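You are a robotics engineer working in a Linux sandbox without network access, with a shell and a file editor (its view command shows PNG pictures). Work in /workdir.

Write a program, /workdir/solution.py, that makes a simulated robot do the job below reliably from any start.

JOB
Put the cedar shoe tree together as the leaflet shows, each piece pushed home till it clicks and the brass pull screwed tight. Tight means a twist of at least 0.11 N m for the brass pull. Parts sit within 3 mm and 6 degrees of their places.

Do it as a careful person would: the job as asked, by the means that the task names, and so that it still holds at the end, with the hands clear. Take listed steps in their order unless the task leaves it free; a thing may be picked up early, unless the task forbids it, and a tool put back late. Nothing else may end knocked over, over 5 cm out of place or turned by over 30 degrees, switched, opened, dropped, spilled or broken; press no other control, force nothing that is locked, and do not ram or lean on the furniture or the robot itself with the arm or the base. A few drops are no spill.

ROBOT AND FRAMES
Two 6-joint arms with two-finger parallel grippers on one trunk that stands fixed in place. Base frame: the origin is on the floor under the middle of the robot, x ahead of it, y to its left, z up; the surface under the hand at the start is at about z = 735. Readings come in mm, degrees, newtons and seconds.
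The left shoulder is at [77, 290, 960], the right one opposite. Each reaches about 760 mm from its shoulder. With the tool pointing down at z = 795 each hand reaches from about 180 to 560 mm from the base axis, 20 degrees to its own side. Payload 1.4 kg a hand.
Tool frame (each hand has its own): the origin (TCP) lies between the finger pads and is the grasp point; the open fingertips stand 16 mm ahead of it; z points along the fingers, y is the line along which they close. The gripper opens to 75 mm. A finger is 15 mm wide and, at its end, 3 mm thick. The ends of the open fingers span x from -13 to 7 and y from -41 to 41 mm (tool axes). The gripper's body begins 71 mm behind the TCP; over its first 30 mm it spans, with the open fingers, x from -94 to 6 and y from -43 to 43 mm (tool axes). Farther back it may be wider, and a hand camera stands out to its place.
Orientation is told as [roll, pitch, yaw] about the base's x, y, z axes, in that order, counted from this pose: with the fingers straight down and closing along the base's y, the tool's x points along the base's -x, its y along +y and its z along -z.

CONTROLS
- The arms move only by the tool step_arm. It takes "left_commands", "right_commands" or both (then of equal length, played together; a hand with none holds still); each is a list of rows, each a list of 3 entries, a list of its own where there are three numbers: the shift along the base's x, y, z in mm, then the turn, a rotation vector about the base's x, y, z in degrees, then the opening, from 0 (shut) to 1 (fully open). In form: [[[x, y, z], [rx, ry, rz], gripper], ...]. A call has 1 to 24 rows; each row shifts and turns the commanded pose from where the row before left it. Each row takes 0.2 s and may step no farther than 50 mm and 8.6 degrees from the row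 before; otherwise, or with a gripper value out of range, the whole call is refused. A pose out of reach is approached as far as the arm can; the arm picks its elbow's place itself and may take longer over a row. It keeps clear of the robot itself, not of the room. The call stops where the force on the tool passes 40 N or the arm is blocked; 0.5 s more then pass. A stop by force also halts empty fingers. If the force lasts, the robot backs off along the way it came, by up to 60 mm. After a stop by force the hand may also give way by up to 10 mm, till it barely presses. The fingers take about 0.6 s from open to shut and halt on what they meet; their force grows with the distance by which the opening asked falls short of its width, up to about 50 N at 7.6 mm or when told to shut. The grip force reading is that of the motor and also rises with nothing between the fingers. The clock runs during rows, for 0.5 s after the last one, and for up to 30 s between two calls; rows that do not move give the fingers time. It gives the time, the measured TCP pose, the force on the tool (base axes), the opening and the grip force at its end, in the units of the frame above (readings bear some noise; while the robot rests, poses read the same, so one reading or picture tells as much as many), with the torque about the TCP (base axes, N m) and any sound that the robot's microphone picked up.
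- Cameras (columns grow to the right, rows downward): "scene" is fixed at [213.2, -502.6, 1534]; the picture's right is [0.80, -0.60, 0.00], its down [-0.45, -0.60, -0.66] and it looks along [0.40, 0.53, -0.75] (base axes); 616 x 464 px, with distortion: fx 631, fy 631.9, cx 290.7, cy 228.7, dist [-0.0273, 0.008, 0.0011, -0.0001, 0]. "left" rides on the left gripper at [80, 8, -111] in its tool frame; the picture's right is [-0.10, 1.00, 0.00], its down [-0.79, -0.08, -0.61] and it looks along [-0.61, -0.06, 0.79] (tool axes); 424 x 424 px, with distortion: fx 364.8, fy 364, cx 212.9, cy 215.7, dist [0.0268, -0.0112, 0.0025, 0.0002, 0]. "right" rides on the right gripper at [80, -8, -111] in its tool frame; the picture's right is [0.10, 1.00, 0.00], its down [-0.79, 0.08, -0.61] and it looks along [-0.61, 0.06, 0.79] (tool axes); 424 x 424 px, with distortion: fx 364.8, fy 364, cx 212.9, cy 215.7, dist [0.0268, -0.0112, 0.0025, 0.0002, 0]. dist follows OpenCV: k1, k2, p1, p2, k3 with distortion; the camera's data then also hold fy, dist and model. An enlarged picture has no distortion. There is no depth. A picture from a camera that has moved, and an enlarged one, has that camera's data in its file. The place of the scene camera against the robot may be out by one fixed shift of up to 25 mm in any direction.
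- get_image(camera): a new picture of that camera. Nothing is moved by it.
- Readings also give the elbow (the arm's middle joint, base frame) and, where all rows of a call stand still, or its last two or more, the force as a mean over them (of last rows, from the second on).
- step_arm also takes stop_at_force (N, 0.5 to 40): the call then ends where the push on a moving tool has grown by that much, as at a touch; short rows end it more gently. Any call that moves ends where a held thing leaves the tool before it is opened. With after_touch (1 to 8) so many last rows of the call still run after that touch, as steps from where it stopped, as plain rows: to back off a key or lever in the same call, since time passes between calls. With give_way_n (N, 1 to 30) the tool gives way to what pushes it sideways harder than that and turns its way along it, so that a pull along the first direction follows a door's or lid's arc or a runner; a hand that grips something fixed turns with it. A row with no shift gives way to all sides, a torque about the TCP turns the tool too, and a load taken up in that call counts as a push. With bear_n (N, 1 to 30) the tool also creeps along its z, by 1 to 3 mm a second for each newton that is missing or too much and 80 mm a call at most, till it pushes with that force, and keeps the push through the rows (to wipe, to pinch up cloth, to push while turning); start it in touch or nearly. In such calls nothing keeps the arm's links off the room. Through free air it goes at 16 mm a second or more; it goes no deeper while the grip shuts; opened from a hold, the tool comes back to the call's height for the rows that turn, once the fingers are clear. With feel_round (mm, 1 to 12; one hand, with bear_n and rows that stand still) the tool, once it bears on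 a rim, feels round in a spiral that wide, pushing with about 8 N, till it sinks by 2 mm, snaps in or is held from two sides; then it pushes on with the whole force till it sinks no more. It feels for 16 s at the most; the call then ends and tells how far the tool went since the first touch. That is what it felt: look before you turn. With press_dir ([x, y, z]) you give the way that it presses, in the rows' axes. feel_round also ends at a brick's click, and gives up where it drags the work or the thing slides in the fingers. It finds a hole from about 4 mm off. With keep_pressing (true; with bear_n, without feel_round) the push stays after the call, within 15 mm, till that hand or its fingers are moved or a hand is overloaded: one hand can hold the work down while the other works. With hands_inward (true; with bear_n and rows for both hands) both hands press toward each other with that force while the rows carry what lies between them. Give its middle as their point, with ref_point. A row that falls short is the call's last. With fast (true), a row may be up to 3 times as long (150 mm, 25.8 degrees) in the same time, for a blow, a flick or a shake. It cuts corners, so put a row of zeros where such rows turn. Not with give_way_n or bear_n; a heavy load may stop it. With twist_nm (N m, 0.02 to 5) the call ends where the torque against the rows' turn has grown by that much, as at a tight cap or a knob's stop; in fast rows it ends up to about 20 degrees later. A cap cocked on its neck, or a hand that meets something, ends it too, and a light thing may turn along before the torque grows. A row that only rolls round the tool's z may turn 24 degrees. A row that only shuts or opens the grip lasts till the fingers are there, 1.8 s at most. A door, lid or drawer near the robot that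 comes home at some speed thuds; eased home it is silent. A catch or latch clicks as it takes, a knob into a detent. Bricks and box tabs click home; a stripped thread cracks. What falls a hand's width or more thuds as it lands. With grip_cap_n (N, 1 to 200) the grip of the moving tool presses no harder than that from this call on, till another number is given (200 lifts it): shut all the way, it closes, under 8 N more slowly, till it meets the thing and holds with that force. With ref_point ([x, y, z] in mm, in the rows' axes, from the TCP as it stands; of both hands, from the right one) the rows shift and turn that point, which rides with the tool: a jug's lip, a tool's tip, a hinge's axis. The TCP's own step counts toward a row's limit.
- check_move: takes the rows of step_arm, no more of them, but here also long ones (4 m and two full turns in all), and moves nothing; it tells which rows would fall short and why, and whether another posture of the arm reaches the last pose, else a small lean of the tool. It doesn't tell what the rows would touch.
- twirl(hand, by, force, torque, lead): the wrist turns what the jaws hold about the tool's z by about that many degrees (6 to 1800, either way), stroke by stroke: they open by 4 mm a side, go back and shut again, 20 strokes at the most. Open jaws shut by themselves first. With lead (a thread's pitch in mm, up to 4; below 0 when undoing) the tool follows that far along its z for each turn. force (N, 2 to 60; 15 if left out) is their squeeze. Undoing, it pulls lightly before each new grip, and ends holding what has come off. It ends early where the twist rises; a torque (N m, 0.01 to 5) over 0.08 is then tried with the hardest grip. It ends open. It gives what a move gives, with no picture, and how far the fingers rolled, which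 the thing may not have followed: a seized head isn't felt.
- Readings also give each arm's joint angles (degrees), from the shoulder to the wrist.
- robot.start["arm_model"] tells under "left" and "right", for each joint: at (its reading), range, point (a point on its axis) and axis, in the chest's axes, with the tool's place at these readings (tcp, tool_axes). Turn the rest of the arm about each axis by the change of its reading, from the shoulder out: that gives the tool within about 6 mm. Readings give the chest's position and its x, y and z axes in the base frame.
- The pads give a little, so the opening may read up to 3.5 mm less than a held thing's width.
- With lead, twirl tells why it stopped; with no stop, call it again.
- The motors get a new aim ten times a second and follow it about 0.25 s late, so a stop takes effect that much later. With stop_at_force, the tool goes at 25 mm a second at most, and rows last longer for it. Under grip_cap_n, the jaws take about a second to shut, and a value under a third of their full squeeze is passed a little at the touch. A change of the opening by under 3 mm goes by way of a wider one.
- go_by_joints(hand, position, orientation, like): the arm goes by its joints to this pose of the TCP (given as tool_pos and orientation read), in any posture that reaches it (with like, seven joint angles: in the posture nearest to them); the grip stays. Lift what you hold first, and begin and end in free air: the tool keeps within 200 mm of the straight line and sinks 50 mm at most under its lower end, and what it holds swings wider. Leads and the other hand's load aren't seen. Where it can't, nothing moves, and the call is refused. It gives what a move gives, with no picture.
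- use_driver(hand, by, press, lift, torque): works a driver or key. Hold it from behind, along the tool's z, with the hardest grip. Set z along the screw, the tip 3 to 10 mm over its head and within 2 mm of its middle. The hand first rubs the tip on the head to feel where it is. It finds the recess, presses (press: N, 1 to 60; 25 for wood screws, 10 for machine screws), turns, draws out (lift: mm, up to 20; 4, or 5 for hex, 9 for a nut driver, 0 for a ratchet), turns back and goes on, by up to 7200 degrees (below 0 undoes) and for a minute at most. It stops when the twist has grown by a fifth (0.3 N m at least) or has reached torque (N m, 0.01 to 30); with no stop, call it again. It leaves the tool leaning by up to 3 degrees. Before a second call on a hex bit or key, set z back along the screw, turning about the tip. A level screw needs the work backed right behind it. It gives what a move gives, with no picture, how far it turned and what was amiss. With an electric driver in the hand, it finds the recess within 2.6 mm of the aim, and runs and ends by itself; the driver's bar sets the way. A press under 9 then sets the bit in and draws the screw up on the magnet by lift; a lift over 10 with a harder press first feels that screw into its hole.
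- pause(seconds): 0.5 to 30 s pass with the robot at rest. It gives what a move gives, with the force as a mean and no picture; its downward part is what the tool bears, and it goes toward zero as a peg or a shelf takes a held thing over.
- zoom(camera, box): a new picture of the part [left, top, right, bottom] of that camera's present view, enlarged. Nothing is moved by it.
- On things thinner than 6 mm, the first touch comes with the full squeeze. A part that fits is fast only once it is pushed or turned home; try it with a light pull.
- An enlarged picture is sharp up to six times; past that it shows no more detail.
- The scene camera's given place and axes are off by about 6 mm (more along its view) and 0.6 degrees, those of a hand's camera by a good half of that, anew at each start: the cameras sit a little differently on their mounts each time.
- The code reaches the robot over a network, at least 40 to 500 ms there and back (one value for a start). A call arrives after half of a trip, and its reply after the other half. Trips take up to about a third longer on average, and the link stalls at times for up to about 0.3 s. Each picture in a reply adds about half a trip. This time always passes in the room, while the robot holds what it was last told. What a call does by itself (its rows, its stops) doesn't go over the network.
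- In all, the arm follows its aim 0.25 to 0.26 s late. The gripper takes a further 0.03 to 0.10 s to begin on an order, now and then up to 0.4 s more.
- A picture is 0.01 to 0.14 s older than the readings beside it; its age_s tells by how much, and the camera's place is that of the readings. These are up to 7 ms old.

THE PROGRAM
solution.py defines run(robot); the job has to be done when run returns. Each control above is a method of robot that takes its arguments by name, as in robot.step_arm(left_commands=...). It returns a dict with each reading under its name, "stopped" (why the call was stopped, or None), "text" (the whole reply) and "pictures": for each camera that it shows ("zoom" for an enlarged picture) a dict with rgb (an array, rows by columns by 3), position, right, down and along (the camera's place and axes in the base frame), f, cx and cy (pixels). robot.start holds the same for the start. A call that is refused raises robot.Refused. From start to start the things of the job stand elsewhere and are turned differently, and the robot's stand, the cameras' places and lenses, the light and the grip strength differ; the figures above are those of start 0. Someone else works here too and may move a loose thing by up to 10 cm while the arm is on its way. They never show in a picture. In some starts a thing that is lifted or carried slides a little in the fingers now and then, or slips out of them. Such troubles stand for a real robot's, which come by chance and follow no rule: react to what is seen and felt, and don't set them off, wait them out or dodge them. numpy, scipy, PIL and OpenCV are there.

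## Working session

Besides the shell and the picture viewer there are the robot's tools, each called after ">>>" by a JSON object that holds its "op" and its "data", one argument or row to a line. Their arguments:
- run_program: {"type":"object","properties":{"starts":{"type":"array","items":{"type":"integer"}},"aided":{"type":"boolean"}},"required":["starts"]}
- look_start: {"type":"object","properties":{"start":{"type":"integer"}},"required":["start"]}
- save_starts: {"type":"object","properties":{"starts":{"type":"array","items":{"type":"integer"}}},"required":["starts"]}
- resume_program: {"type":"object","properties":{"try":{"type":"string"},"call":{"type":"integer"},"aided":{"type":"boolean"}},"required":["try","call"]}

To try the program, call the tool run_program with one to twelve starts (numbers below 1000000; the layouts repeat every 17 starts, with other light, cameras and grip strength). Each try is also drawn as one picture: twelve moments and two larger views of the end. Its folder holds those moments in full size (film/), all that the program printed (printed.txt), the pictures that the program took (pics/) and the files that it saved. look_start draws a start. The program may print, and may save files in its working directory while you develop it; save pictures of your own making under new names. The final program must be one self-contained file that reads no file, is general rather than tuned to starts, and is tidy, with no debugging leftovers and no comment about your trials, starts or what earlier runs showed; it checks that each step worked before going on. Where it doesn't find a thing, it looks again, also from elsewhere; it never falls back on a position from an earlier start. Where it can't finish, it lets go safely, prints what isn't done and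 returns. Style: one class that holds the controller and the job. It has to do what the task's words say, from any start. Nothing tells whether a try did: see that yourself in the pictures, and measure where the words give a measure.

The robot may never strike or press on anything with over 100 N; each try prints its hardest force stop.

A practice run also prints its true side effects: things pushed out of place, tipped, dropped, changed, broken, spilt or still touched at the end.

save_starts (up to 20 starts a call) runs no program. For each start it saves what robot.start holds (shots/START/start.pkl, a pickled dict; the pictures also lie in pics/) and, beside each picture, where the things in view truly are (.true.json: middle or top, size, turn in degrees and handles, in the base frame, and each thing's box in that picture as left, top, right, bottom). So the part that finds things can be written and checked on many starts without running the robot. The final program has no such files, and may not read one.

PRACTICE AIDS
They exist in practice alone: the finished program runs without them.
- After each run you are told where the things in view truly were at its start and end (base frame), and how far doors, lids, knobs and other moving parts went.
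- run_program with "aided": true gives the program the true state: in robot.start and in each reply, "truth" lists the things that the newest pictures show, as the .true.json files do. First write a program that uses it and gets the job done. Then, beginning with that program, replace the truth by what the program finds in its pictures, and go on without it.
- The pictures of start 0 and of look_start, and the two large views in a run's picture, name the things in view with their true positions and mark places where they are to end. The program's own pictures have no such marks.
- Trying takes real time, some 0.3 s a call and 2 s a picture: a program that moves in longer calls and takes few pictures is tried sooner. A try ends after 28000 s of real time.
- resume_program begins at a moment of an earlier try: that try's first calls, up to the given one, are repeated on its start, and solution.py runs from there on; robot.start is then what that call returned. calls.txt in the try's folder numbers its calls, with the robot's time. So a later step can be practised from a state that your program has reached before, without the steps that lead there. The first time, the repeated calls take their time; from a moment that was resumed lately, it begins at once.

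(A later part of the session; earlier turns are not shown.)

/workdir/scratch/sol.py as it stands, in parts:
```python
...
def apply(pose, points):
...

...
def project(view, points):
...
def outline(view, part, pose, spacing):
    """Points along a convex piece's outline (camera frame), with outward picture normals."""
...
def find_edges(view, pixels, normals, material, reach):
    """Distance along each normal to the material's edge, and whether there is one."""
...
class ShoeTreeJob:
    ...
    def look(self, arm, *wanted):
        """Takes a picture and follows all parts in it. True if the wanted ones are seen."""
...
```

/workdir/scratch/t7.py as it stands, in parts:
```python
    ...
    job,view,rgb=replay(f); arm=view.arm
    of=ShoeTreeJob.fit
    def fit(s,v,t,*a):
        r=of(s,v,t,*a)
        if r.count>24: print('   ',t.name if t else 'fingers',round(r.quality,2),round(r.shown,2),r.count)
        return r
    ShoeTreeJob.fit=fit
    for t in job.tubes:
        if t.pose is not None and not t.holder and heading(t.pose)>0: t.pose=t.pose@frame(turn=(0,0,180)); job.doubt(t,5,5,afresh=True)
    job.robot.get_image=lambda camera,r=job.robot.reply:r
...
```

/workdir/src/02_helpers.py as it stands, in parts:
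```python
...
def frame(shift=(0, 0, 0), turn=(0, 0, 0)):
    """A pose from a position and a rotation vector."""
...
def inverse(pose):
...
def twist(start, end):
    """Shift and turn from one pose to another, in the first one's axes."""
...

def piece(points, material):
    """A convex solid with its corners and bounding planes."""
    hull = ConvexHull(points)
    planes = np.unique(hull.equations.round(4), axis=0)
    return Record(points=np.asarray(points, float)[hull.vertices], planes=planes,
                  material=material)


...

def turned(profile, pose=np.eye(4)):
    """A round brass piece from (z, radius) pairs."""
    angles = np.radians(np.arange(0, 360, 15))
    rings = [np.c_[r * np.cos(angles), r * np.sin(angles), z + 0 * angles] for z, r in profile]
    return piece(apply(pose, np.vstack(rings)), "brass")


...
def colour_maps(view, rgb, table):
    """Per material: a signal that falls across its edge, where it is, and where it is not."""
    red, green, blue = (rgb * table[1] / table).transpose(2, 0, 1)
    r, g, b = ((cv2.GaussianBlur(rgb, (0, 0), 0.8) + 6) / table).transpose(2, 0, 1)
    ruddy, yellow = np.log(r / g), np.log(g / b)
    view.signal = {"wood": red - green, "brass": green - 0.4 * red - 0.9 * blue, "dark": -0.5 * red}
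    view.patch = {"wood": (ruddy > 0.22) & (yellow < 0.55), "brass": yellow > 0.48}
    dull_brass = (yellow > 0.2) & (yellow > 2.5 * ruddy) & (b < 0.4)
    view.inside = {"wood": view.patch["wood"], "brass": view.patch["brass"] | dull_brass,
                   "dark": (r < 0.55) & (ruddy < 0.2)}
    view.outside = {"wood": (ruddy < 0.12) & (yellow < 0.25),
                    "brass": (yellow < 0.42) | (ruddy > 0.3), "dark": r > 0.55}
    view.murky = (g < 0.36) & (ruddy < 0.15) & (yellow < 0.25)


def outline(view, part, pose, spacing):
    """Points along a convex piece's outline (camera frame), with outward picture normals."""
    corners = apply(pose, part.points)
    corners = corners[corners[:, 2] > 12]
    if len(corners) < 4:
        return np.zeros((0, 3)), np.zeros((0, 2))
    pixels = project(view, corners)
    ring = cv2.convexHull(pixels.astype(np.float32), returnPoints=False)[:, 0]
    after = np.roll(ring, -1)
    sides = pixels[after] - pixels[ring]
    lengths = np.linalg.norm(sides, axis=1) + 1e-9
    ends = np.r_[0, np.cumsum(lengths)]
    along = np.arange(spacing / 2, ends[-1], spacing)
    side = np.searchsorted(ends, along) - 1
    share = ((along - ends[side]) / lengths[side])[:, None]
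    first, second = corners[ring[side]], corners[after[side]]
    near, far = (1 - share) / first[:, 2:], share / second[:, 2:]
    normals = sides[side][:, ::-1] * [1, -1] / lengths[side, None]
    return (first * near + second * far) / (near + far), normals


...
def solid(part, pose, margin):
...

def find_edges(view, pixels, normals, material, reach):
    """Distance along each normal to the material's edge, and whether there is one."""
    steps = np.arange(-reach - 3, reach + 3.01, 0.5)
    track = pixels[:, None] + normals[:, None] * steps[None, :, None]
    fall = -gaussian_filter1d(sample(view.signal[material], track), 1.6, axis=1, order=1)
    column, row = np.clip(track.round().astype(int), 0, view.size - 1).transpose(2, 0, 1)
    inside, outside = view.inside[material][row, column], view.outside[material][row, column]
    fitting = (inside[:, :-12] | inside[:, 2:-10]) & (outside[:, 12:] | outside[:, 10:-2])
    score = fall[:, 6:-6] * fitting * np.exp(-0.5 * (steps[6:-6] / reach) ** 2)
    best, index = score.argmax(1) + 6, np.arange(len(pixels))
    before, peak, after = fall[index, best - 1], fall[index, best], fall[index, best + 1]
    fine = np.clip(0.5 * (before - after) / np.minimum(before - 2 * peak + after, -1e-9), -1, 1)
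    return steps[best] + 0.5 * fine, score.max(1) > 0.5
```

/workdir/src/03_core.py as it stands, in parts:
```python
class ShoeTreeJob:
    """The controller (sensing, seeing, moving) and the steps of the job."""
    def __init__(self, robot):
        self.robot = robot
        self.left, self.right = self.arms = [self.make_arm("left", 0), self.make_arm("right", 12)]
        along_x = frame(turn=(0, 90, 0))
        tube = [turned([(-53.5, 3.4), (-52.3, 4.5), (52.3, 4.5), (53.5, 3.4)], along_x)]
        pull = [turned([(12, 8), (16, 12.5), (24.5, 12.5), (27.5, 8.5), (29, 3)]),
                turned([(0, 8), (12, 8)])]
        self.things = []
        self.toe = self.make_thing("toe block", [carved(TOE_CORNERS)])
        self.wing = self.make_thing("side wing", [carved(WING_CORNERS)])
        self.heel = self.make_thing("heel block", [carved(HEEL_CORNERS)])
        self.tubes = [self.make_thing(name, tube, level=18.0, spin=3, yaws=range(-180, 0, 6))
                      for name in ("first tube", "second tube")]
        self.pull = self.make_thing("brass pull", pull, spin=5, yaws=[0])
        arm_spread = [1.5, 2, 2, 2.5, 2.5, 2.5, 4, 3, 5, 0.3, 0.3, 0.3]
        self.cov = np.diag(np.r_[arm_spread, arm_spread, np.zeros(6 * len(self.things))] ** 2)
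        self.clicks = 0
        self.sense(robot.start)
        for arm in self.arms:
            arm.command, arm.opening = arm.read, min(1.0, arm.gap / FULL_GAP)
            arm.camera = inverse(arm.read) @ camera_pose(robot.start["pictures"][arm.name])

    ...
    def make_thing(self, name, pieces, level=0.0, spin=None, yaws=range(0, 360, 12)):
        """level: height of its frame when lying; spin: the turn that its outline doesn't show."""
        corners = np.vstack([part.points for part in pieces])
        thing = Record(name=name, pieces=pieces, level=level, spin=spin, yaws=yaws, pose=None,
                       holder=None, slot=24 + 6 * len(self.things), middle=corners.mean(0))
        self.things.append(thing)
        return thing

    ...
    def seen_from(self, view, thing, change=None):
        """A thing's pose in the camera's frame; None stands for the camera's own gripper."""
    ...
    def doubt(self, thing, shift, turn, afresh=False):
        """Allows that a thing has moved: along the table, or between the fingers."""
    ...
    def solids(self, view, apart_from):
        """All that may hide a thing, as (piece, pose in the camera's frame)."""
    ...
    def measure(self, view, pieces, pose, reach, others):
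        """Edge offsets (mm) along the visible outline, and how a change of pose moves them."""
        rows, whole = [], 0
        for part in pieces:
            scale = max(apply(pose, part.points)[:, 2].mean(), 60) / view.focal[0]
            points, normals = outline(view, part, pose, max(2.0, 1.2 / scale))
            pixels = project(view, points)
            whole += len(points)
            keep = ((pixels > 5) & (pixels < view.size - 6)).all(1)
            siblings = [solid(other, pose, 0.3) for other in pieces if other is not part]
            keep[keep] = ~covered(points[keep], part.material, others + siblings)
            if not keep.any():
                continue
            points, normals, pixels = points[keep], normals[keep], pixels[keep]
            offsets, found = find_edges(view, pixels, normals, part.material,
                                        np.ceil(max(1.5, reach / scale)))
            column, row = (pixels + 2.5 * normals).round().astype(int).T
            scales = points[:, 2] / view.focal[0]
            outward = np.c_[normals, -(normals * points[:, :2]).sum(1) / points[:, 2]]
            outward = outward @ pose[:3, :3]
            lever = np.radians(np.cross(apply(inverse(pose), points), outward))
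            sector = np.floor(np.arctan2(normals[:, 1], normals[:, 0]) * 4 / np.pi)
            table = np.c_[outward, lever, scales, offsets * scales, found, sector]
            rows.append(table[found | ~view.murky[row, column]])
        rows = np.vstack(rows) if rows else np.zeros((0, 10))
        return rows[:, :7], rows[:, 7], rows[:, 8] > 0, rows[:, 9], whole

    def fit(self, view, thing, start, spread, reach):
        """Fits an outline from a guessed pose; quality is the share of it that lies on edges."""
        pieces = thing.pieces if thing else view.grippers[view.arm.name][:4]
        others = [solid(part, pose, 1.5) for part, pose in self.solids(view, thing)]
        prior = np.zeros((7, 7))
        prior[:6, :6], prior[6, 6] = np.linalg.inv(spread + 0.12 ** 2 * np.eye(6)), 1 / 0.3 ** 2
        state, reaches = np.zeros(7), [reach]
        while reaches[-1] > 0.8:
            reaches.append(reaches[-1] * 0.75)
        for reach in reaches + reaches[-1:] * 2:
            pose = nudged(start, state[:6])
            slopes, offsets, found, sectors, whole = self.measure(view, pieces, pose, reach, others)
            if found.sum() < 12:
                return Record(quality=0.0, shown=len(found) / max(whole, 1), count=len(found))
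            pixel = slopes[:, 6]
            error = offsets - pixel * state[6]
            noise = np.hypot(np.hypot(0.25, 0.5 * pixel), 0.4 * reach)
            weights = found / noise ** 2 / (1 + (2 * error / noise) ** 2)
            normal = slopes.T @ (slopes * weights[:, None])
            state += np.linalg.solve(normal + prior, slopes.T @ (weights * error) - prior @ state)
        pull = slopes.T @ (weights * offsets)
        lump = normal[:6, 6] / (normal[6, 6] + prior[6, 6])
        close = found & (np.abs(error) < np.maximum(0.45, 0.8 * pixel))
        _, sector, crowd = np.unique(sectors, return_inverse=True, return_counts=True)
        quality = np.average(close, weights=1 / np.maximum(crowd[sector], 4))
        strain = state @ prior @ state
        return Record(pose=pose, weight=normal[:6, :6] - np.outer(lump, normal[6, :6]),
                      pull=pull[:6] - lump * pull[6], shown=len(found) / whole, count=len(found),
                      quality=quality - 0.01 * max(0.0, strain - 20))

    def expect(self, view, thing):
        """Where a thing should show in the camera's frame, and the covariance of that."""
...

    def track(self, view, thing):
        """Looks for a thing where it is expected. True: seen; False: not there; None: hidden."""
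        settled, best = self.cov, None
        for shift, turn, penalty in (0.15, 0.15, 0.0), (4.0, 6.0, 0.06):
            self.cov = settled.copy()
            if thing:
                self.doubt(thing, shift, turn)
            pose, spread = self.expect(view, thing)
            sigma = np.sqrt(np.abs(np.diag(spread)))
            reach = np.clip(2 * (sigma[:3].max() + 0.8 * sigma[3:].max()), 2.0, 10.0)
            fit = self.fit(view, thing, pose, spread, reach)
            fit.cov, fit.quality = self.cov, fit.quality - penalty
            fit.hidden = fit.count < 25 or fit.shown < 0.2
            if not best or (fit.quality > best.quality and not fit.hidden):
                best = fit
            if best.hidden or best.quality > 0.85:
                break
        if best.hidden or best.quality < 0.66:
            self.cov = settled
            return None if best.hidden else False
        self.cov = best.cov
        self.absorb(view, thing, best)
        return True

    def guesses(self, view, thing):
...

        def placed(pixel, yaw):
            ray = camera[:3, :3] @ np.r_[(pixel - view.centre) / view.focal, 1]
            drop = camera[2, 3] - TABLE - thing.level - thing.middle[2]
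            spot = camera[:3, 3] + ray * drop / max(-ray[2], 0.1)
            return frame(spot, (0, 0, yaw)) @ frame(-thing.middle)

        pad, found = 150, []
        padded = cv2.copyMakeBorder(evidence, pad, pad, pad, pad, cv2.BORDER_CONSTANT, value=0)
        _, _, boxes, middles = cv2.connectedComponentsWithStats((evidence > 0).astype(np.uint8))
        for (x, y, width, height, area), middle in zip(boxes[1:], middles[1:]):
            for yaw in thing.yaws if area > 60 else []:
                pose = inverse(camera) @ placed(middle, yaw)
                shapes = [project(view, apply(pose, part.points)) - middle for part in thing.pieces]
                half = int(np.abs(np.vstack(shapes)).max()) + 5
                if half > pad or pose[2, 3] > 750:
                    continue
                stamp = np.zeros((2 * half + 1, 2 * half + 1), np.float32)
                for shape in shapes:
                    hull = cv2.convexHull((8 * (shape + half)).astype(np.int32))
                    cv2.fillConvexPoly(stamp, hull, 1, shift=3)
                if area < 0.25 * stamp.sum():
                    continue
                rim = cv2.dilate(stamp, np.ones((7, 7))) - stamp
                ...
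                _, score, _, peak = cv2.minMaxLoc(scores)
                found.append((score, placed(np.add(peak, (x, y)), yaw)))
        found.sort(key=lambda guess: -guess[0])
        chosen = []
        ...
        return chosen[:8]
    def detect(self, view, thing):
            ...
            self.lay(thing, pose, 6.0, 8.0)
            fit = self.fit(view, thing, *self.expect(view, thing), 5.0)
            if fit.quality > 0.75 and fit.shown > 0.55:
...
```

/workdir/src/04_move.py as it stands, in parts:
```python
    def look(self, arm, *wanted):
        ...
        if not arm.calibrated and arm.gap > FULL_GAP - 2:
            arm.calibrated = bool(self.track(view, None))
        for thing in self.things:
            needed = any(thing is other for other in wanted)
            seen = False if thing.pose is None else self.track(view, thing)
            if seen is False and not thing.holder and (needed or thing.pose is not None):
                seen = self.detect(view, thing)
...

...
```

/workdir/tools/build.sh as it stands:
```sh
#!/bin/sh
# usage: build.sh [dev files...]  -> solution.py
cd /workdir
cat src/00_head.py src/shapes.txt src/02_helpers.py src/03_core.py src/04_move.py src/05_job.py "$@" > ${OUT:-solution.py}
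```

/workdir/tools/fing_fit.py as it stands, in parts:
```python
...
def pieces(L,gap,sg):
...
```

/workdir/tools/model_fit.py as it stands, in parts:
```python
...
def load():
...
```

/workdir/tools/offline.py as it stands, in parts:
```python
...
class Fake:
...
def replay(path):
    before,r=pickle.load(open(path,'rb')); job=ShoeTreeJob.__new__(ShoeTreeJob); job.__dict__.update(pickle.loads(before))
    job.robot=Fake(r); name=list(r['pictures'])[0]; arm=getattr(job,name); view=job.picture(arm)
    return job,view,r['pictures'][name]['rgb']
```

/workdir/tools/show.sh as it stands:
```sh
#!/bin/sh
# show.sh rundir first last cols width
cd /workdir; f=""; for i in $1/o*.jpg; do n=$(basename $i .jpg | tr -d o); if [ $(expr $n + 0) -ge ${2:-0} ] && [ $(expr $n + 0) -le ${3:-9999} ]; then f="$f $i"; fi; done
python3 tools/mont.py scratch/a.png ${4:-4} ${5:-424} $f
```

>>> {"op": "resume_program", "data": {
  "try": "011_start2",
  "call": 79,
  "aided": true
}}

```text
start 2: the program ran to its end; ended at 162 s after 35 calls; force stops 0; side effects: wt tube1 is still touched; picture: runs/014_start2/film.png
truly, at the start (base frame, mm): cedar toe block middle [549.0, -249.0, 761.0], turned -168.0 degrees; cedar side wing middle [442.0, -255.0, 759.0], turned -78.0 degrees; brass tube middle [459.0, -73.0, 753.0], turned -170.0 degrees; brass tube middle [498.0, -65.0, 753.0], turned -170.0 degrees; cedar heel block middle [518.0, 44.0, 760.0], turned 18.0 degrees; brass pull middle [443.0, -459.0, 749.0], turned -68.0 degrees; pivot pin middle [430.0, 128.0, 759.0], turned 180.0 degrees; last pin middle [430.0, 180.0, 773.0], turned 180.0 degrees; pin block middle [430.0, 180.0, 749.0], turned -90.0 degrees; pivot pin middle [430.0, 232.0, 759.0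], turned 180.0 degrees; tube rest middle [479.0, -69.0, 744.0], turned -80.0 degrees; knurled nut middle [505.0, 175.0, 744.0], turned 180.0 degrees; tie bar middle [567.0, 175.0, 740.0], turned -88.0 degrees; shoe tree leaflet middle [690.0, -186.0, 868.0], turned -91.0 degrees
truly, at the end (base frame, mm): cedar toe block middle [366.0, -50.0, 761.0], turned -155.0 degrees; cedar side wing middle [325.0, -59.0, 759.0], turned -54.0 degrees; brass tube middle [320.0, 55.0, 747.0], turned 0.0 degrees; brass tube middle [498.0, -66.0, 753.0], turned 10.0 degrees; cedar heel block middle [518.0, 44.0, 760.0], turned 18.0 degrees; tube rest middle [478.0, -70.0, 744.0], turned -80.0 degrees; pivot pin middle [430.0, 128.0, 759.0], turned 180.0 degrees; pin block middle [430.0, 180.0, 749.0], turned -90.0 degrees; last pin middle [430.0, 180.0, 773.0], turned 180.0 degrees; pivot pin middle [430.0, 232.0, 759.0], turned 180.0 degrees; knurled nut middle [505.0, 175.0, 744.0], turned 180.0 degrees; height ring middle [505.0, 235.0, 741.0], turned 180.0 degrees; tie bar middle [567.0, 175.0, 740.0], turned -88.0 degrees; shoe tree leaflet middle [690.0, -186.0, 868.0], turned -91.0 degrees
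 -0.1  0.2 -0.2]
[95] move left to [451.1 -54.  760. ] miss [-0.3 -0.1  0.3  0.1 -0.1 -0. ]
[96] gap left 0 -> 7.8 force 47.1
[97] track left first tube: True q=[0.64, 0.94] shown=0.91 n=124 [ 4.2  0.2 -1.7 -0.1  0.1 -0.2] 
[97] track left second tube held: True q=[0.58, 0.8] shown=0.53 n=69 [ 4.9  0.3 -0.6  0.  -0.5  0.5] 
[97] CHECKPOINT tube t 136.9
[98] move left to [315.5  80.1 774. ] miss [ 1.6  0.9  0.5  0.2 -0.   0.4]
[99] track left second tube held: True q=[0.7, 0.66] shown=0.55 n=70 [-0.5 -0.   0.4  0.   0.1  0.1] 
[99] REL tip,yaw,pitch [-31.3   2.6  30.8   0.4  -0.2]
[99] CHECKPOINT behind t 140.4
[102] move left to [321.1  58.2 757.6] miss [0.  0.1 0.1 0.  0.2 0.3]
[103] track left second tube held: True q=[0.73, 0.8] shown=0.54 n=68 [-0.2 -0.2 -0.9  0.   1.  -0.2] 
[103] REL tip,yaw,pitch [-8.5  0.4 12.   0.1 -1.1]
[103] CHECKPOINT before t 144.8
[104] move right to [ 382.  -181.   816.6] miss [ 0.6 -1.6  1.4 -0.5 -0.1  0.2]
[105] track right toe block: True q=[0.77, 0.78] shown=0.62 n=186 [ 0.5 -1.3  0.  -0.4 -0.3 -0.2] vs truth [-4.4  6.6  0. ] 
[105] track right heel block: False q=[0.25, 0.4] shown=0.33 n=42  
[105] detect right heel block: False  
[105] track right first tube: False q=[0.32, 0.39] shown=0.28 n=37  
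[105] detect right first tube: False  
[105] track right second tube held: None q=[0.0] shown=0.00 n=0  
[106] move right to [ 371.4 -139.   798.2] miss [-0.9 -1.9  1.  -0.1 -0.2  0.1]
[107] track right toe block: True q=[0.75, 0.75] shown=0.61 n=212 [ 0.1  0.1  0.6  0.1 -0.1  0. ] vs truth [-4.4  6.6  0. ] 
[107] track right second tube held: None q=[0.0] shown=0.00 n=0  
[108] move right to [ 370.8 -136.3  794.1] miss [-0.5 -0.3  1.1 -0.1 -0.1  0.1]
[111] move right to [ 363.7 -108.5  753.1] miss [ 1.1  0.1  0.3  0.  -0.1  0. ]
  [112] step_arm: stopped in row 1 (right hand): the held thing left the tool; the commanded pose is now the measured one stopped in row 1 (right hand): the held thing left the tool; the commanded pose is now the measured one
[112] gap right 0 -> 0.0 force 9.9
[113] track right toe block: False q=[0.08, 0.42] shown=0.31 n=101  
[113] detect right toe block: False  
[113] track right second tube held: None q=[0.0] shown=0.00 n=0  
[113] REL tip,yaw,pitch [-23.1  -5.4   5.9   0.3  -4.1]
[114] track left second tube held: True q=[0.72, 0.71] shown=0.54 n=69 [-0.   0.  -0.1 -0.  -0.   0. ] 
[114] REL tip,yaw,pitch [-23.3  -6.    5.7   0.4  -4.1]
[114] CHECKPOINT held t 161.1
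[114] CHECKPOINT end t 161.1
```

```bash
cd /workdir; head -32 runs/014_start2/printed.txt | cut -c1-200; tools/show.sh runs/014_start2 80 120 4 424
```

```text
[80] move right to [ 298.6 -300.   940.9] miss [-1.6  1.7  0.2  0.2 -0.2  0.3]
[81] move left to [441.9  -0.9 840.8] miss [ 1.8 -0.1  4.  -0.2 -0.4 -0.1]
[82] track left toe block: True q=[0.98] shown=0.37 n=158 [ 3.5  0.6 -0.5  0.5 -0.6 -0.3] vs truth [-3.4  6.5  0. ] 
[82] track left heel block: True q=[1.0] shown=0.25 n=53 [ 0.9 -0.2  0.5  0.2  0.1  0.3] vs truth [-2.7  6.4  0. ] 
[82] track left first tube: True q=[0.68, 0.68] shown=1.00 n=132 [-2.1  0.6  0.4  0.1 -0.1  0.6] 
[82] track left second tube: True q=[0.7, 0.7] shown=1.00 n=129 [-1.8  0.9  0.1  0.  -0.1  0.6] 
[83] move left to [449.4 -40.9 797.6] miss [ 1.5  1.9  0.5 -0.1  0.1  0. ]
[84] track left toe block: True q=[0.98] shown=0.25 n=138 [ 0.8  0.7 -0.6  0.1 -0.2  0.2] vs truth [-3.6  6.8  0. ] 
[84] track left first tube: True q=[0.79, 0.79] shown=0.97 n=144 [-0.1  0.4  0.2  0.  -0.1  0. ] 
[84] track left second tube: False q=[0.65, 0.65] shown=1.00 n=144  
[84] detect left second tube: False  
[85] move left to [298.6 300.  940.9] miss [ 0.7  0.8  1.8 -0.2 -0.2  0.3]
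[86] move right to [ 342.2 -221.3  984.9] miss [-0.2 -1.3 -2.6  0.   0.2  0.2]
[87] track right toe block: True q=[0.94] shown=0.42 n=142 [ 3.  -0.7 -0.8 -0.1 -0.3 -0.3] vs truth [-4.2  6.8  0. ] 
[87] track right heel block: True q=[0.86] shown=0.74 n=67 [-0.1 -0.   0.5  0.1  0.  -0.1] vs truth [-3.   5.8  0. ] 
[87] track right first tube: True q=[0.84, 0.86] shown=1.00 n=92 [ 0.1 -0.  -0.2 -0.   0.1 -0.1] 
[87] detect right second tube: True (array([454.3, -68.2, 753. ]), -80) 
[88] move left to [442.    0.2 840.8] miss [ 1.3  0.7 -1.1  0.  -0.2  0.1]
[89] track left toe block: True q=[1.0] shown=0.35 n=152 [-0.1 -1.5 -0.7 -0.1  0.  -0.2] vs truth [-4.5  6.7  0. ] 
[89] track left heel block: True q=[1.0] shown=0.26 n=55 [ 0.2 -0.   0.1  0.   0.   0.1] vs truth [-3.1  5.9  0. ] 
[89] track left first tube: True q=[0.62, 0.78] shown=1.00 n=132 [-0.7  0.   0.2  0.  -0.1  0.1] 
[89] track left second tube: True q=[0.56, 0.75] shown=1.00 n=129 [-1.1 -0.5  0.1  0.  -0.   0.2] 
[90] move left to [448.6 -40.5 797.6] miss [ 1.4  1.  -3.3 -0.3  0.1 -0.2]
[91] track left toe block: True q=[1.0] shown=0.22 n=125 [ 0.7  0.5  0.3  0.1 -0.1  0.1] vs truth [-4.4  6.6  0. ] 
[91] track left first tube: True q=[0.76, 0.7] shown=0.91 n=133 [-0.   0.2  0.  -0.  -0.  -0. ] 
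[91] track left second tube: True q=[0.74, 0.73] shown=1.00 n=141 [-0.1 -0.   0.   0.  -0.   0.1] 
[92] move left to [448.9 -42.2 792.9] miss [ 1.1  0.5 -0.7 -0.1  0.2 -0.2]
[95] move left to [451.1 -54.  760. ] miss [-0.3 -0.1  0.3  0.1 -0.1 -0. ]
[96] gap left 0 -> 7.8 force 47.1
[97] track left first tube: True q=[0.64, 0.94] shown=0.91 n=124 [ 4.2  0.2 -1.7 -0.1  0.1 -0.2] 
[97] track left second tube held: True q=[0.58, 0.8] shown=0.53 n=69 [ 4.9  0.3 -0.6  0.  -0.5  0.5] 
[97] CHECKPOINT tube t 136.9
```

View /workdir/scratch/a.png

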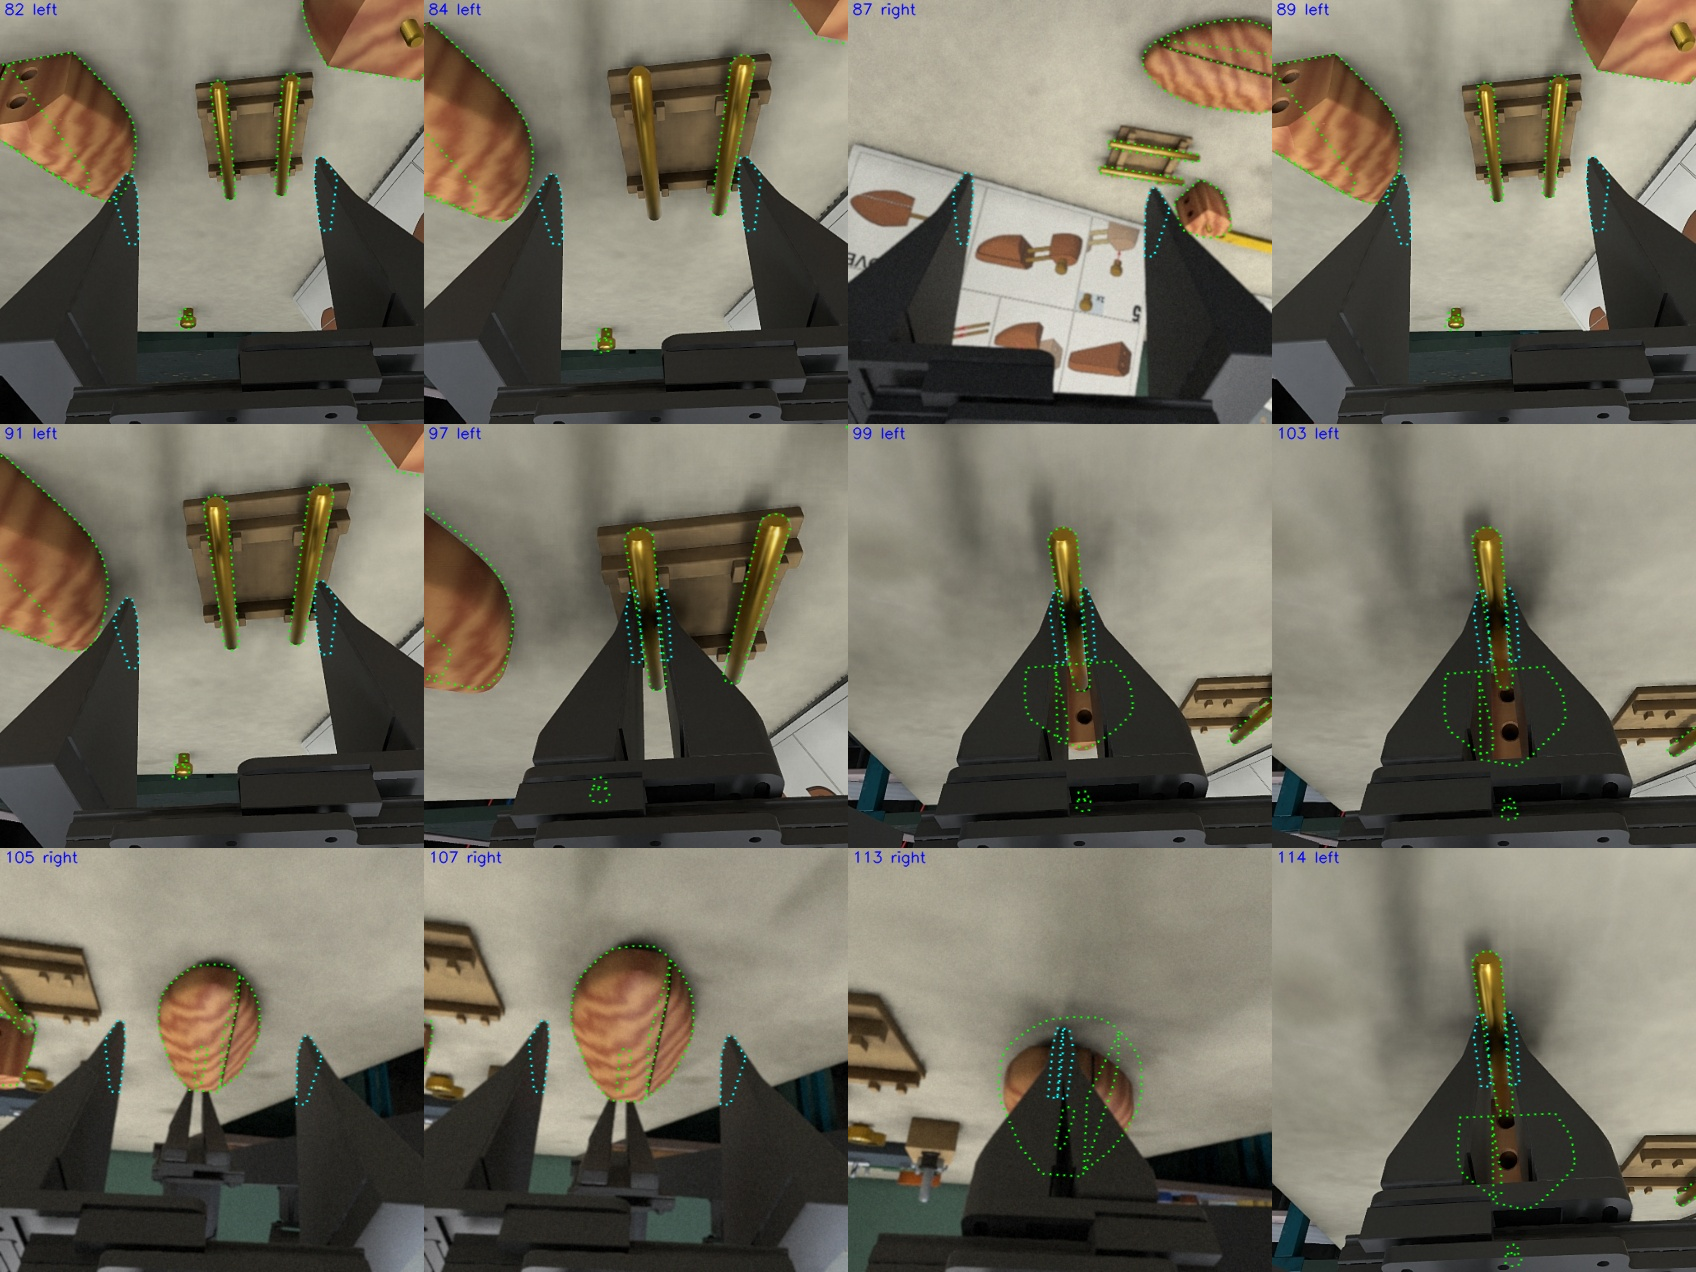

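```bash
cd /workdir; cat > scratch/t9.py <<'E'
__import__('sys').path.insert(0,'tools')
from offline import *
ims=[]
for f in sys.argv[1:]:
    job,view,rgb=replay(f); arm=view.arm; job.picture=lambda a:view
    job.look(arm); k=5; x0,y0=(170,50)
    im=cv2.resize(np.ascontiguousarray(((rgb/255)**.7*255).astype(np.uint8)[...,::-1]),None,fx=k,fy=k,interpolation=cv2.INTER_CUBIC)
    P=lambda p:tuple(np.round((p+.5)*k-.5).astype(int).tolist())
    for t in job.tubes:
        if t.pose is None: continue
        pts,n=outline(view,t.pieces[0],job.seen_from(view,t),3); px=project(view,pts)
        off,found=find_edges(view,px,n,'brass',4)
        for p,nn,o,fd in zip(px,n,off,found):
            if abs(p).max()<1000:
                cv2.circle(im,P(p),1,(0,255,0),-1)
                if fd: cv2.circle(im,P(p+nn*o),1,(255,0,255),-1)
    a=np.radians(np.arange(0,360,20))
    for z in 14,36:
        for p in project(view,apply(job.seen_from(view,job.toe),np.c_[0*a,1+4.7*np.cos(a),z+4.7*np.sin(a)])):
            if abs(p).max()<1000: cv2.circle(im,P(p),1,(255,255,0),-1)
    ims.append(im[y0*k:(y0+290)*k,(x0+15)*k:(x0+95)*k])
cv2.imwrite('scratch/a.png',np.hstack(ims))
E
python3 scratch/t9.py runs/014_start2/v0{84,97,99}.pkl runs/014_start2/v103.pkl
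```

```text
(no output)
```

View /workdir/scratch/a.png

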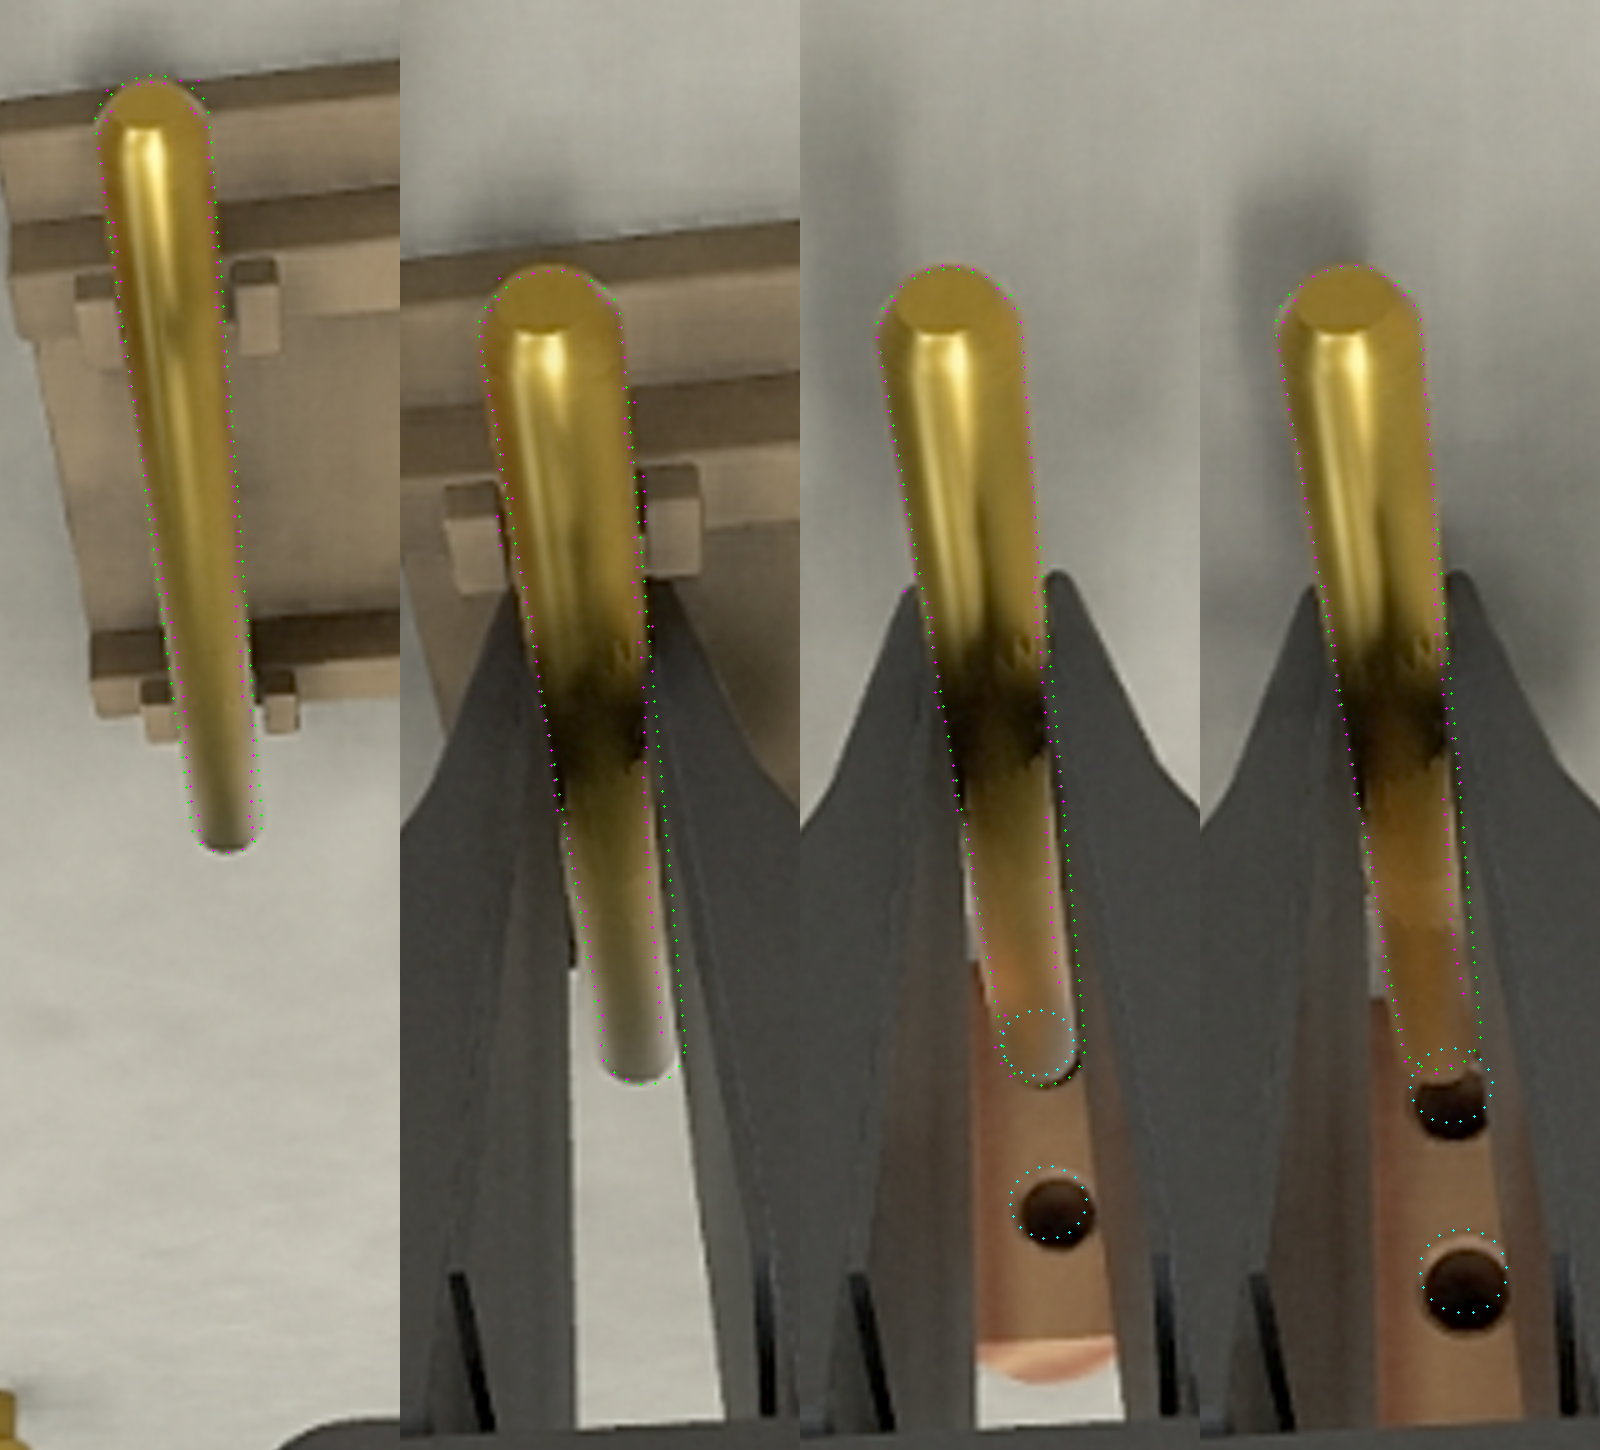

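```bash
cd /workdir; python3 - <<'E'
p='src/02_helpers.py'; s=open(p).read()
s=s.replace('''def piece(points, material):
    """A convex solid with its corners and bounding planes."""''','''def piece(points, material, axis=(0, 0, 1), radius=0.0):
    """A convex solid with its corners and bounding planes; axis and radius if it is round."""''')
s=s.replace("""                  material=material)
""","""                  material=material, axis=np.array(axis, float), radius=radius)
""")
s=s.replace('''def turned(profile, pose=np.eye(4)):
    """A round brass piece from (z, radius) pairs."""''','''def turned(profile, pose=np.eye(4), material="brass"):
    """A round piece from (z, radius) pairs."""''')
s=s.replace('''    return piece(apply(pose, np.vstack(rings)), "brass")
''','''    radius = max(r for _, r in profile) if material == "brass" else 0.0
    return piece(apply(pose, np.vstack(rings)), material, pose[:3, 2], radius)


def placed(part, pose):
    return piece(apply(pose, part.points), part.material, pose[:3, :3] @ part.axis, part.radius)
''')
old=s[s.index("    view.signal = {"):s.index("def outline")]
new='''    view.signal = {"wood": red - green, "brass": green - 0.4 * red - 0.9 * blue,
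                   "dark": -0.5 * red, "hole": -0.5 * red}
    view.patch = {"wood": (ruddy > 0.22) & (yellow < 0.55), "brass": yellow > 0.48}
    view.inside = {"wood": view.patch["wood"], "brass": view.patch["brass"] | (b < 0.55),
                   "dark": (r < 0.55) & (ruddy < 0.2), "hole": r < 0.35}
    view.outside = {"wood": (ruddy < 0.12) & (yellow < 0.25), "dark": r > 0.55,
                    "brass": (yellow < 0.42) | (ruddy > 0.3), "hole": (ruddy > 0.22) & (r > 0.2)}
    view.murky = (g < 0.36) & (ruddy < 0.15) & (yellow < 0.25)


'''
s=s.replace(old,new)
s=s.replace('''def find_edges(''','''def glancing_rim(part, rays, outward):
    """Width of the rim in which polished brass mirrors its background and so seems to end."""
    slant = 1 - (rays @ part.axis) ** 2 / (rays ** 2).sum(1) + 1e-6
    sideways = np.clip(1 - (outward @ part.axis) ** 2 / slant, 0, 1)
    return 0.025 * part.radius * sideways / np.maximum(slant, 0.15)


def find_edges(''')
open(p,'w').write(s)

p='src/03_core.py'; s=open(p).read()
s=s.replace("[(-53.5, 3.4), (-52.3, 4.5), (52.3, 4.5), (53.5, 3.4)]","[(-53.5, 2.8), (-51.3, 4.5), (51.3, 4.5), (53.5, 2.8)]")
s=s.replace('''        self.wing = self''','''        self.toe.holes = [turned([(-0.2, 4.8), (0, 4.8)], frame((0, 1, z + 0.6)) @ along_x, "hole")
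                          for z in (14, 36)]
        self.wing = self''')
s=s.replace("holder=None, slot=24 + 6 * len(self.things), middle=corners.mean(0))","holder=None, holes=[], slot=24 + 6 * len(self.things), middle=corners.mean(0))")
s=s.replace('''            table = np.c_[outward, lever, scales, offsets * scales, found, sector]
''','''            offsets = offsets * scales + glancing_rim(part, points @ pose[:3, :3], outward)
            table = np.c_[outward, lever, scales, offsets, found, sector]
''')
s=s.replace("def fit(self, view, thing, start, spread, reach):","def fit(self, view, thing, pieces, start, spread, reach):")
s=s.replace('''        pieces = thing.pieces if thing else view.grippers[view.arm.name][:4]
        others = [solid(part, pose, 1.5) for part, pose in self.solids(view, thing)]
''','''        others = [solid(part, pose, 0.7 if part.material == "dark" else 1.2)
                  for part, pose in self.solids(view, thing)]
''')
s=s.replace('''    def track(self, view, thing):
        """Looks for a thing where it is expected. True: seen; False: not there; None: hidden."""
''','''    def track(self, view, thing, pieces):
        """Looks for pieces where they are expected. True: seen; False: not there; None: hidden."""
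''')
s=s.replace("fit = self.fit(view, thing, pose, spread, reach)","fit = self.fit(view, thing, pieces, pose, spread, reach)")
s=s.replace("fit.hidden = fit.count < 25 or","fit.hidden = fit.count < 20 or")
s=s.replace("self.fit(view, thing, *self.expect(view, thing), 5.0)","self.fit(view, thing, thing.pieces, *self.expect(view, thing), 5.0)")
s=s.replace("def placed(pixel, yaw)","def under(pixel, yaw)").replace("placed(middle, yaw)","under(middle, yaw)").replace("placed(np.add(peak","under(np.add(peak")
s=s.replace('''        strain = state @ prior @ state
''','''        if pieces[0].material == "brass":
            column, row = project(view, apply(pose, CORE * pieces[0].points)).round().astype(int).T
''' if False else '''        strain = state @ prior @ state
''')
open(p,'w').write(s)

p='src/04_move.py'; s=open(p).read()
s=s.replace("bool(self.track(view, None))","bool(self.track(view, None, view.grippers[arm.name][:4]))")
s=s.replace('''            seen = False if thing.pose is None else self.track(view, thing)
''','''            seen = False if thing.pose is None else self.track(view, thing, thing.pieces)
            if seen is None and thing.holes and inverse(self.seen_from(view, thing))[0, 3] < -60:
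                seen = self.track(view, thing, thing.holes)
''')
open(p,'w').write(s)
p='tools/offline.py'; s=open(p).read()
s=s.replace("    job.robot=Fake(r); name","    refresh(job); job.robot=Fake(r); name")
s+='''
def refresh(job):
    new=ShoeTreeJob(Fake(pickle.load(open('shots/2/start.pkl','rb'))))
    for t in job.things:
        n=[o for o in new.things if o.name==t.name][0]
        merged=len(t.pieces)>1 and t.name=='toe block'
        for k,v in n.__dict__.items():
            if k not in('pose','holder') : setattr(t,k,v)
        if merged: t.pieces=t.pieces+new.wing.pieces
'''
open(p,'w').write(s)
E
python3 - <<'E'
s=open('/workdir/scratch/t9.py').read()
s=s.replace("    job.look(arm); k=5","""    of=ShoeTreeJob.fit
    def fit(s,v,t,p,*a):
        r=of(s,v,t,p,*a)
        if r.count>15: print('   ',t.name if t else 'fingers',p[0].material,round(r.quality,2),round(r.shown,2),r.count, twist(a[0],r.pose) if r.quality else '')
        return r
    ShoeTreeJob.fit=fit; print(f)
    if '84' in f: job.doubt(job.tubes[0],4,1); job.doubt(job.tubes[1],4,1)
    job.look(arm); ShoeTreeJob.fit=of; k=5""")
open('/workdir/scratch/t9.py','w').write(s)
E
python3 scratch/t9.py runs/014_start2/v0{84,97,99}.pkl runs/014_start2/v103.pkl
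```

```text
runs/014_start2/v084.pkl
    toe block wood 0.98 0.27 150 [ 0.8  0.7 -0.7  0.1 -0.2  0.3]
    first tube brass 0.87 1.0 146 [-0.2  0.3  0.3  0.1 -0.1  0. ]
    second tube brass 0.88 1.0 142 [ 0.3  0.2  0.1  0.  -0.   0.2]
runs/014_start2/v097.pkl
    toe block wood 0.73 0.17 104 [ 0.2  0.3  1.4 -0.  -0.1 -0.2]
    first tube brass 0.64 0.93 127 [ 0.3 -0.3 -0.2 -0.   0.  -0.1]
    first tube brass 0.61 0.95 129 [ 0.6 -0.3 -0.5 -0.   0.  -0.2]
    second tube brass 0.69 0.61 79 [ 0.9  0.1  1.2  0.  -0.8  0.3]
    second tube brass 0.83 0.6 77 [ 2.3  0.1  0.8  0.  -0.6  0.3]
runs/014_start2/v099.pkl
    toe block hole 1.0 0.39 18 [ 0.8  1.1  0.7  0.1 -0.1  0. ]
    first tube brass 0.63 0.18 16 [-0.3 -0.4 -0.5 -0.   0.1 -0. ]
    second tube brass 0.96 0.61 77 [-2.2 -0.1  1.9 -0.   0.3 -0. ]
runs/014_start2/v103.pkl
    toe block hole 1.0 0.37 18 [ 1.2  0.3  1.2  0.1 -0.2 -0. ]
    second tube brass 0.8 0.6 76 [-1.3 -0.1  0.7 -0.   0.4 -0.2]
    second tube brass 0.92 0.6 81 [-1.9  0.2  4.7 -0.  -4.   0.2]
```

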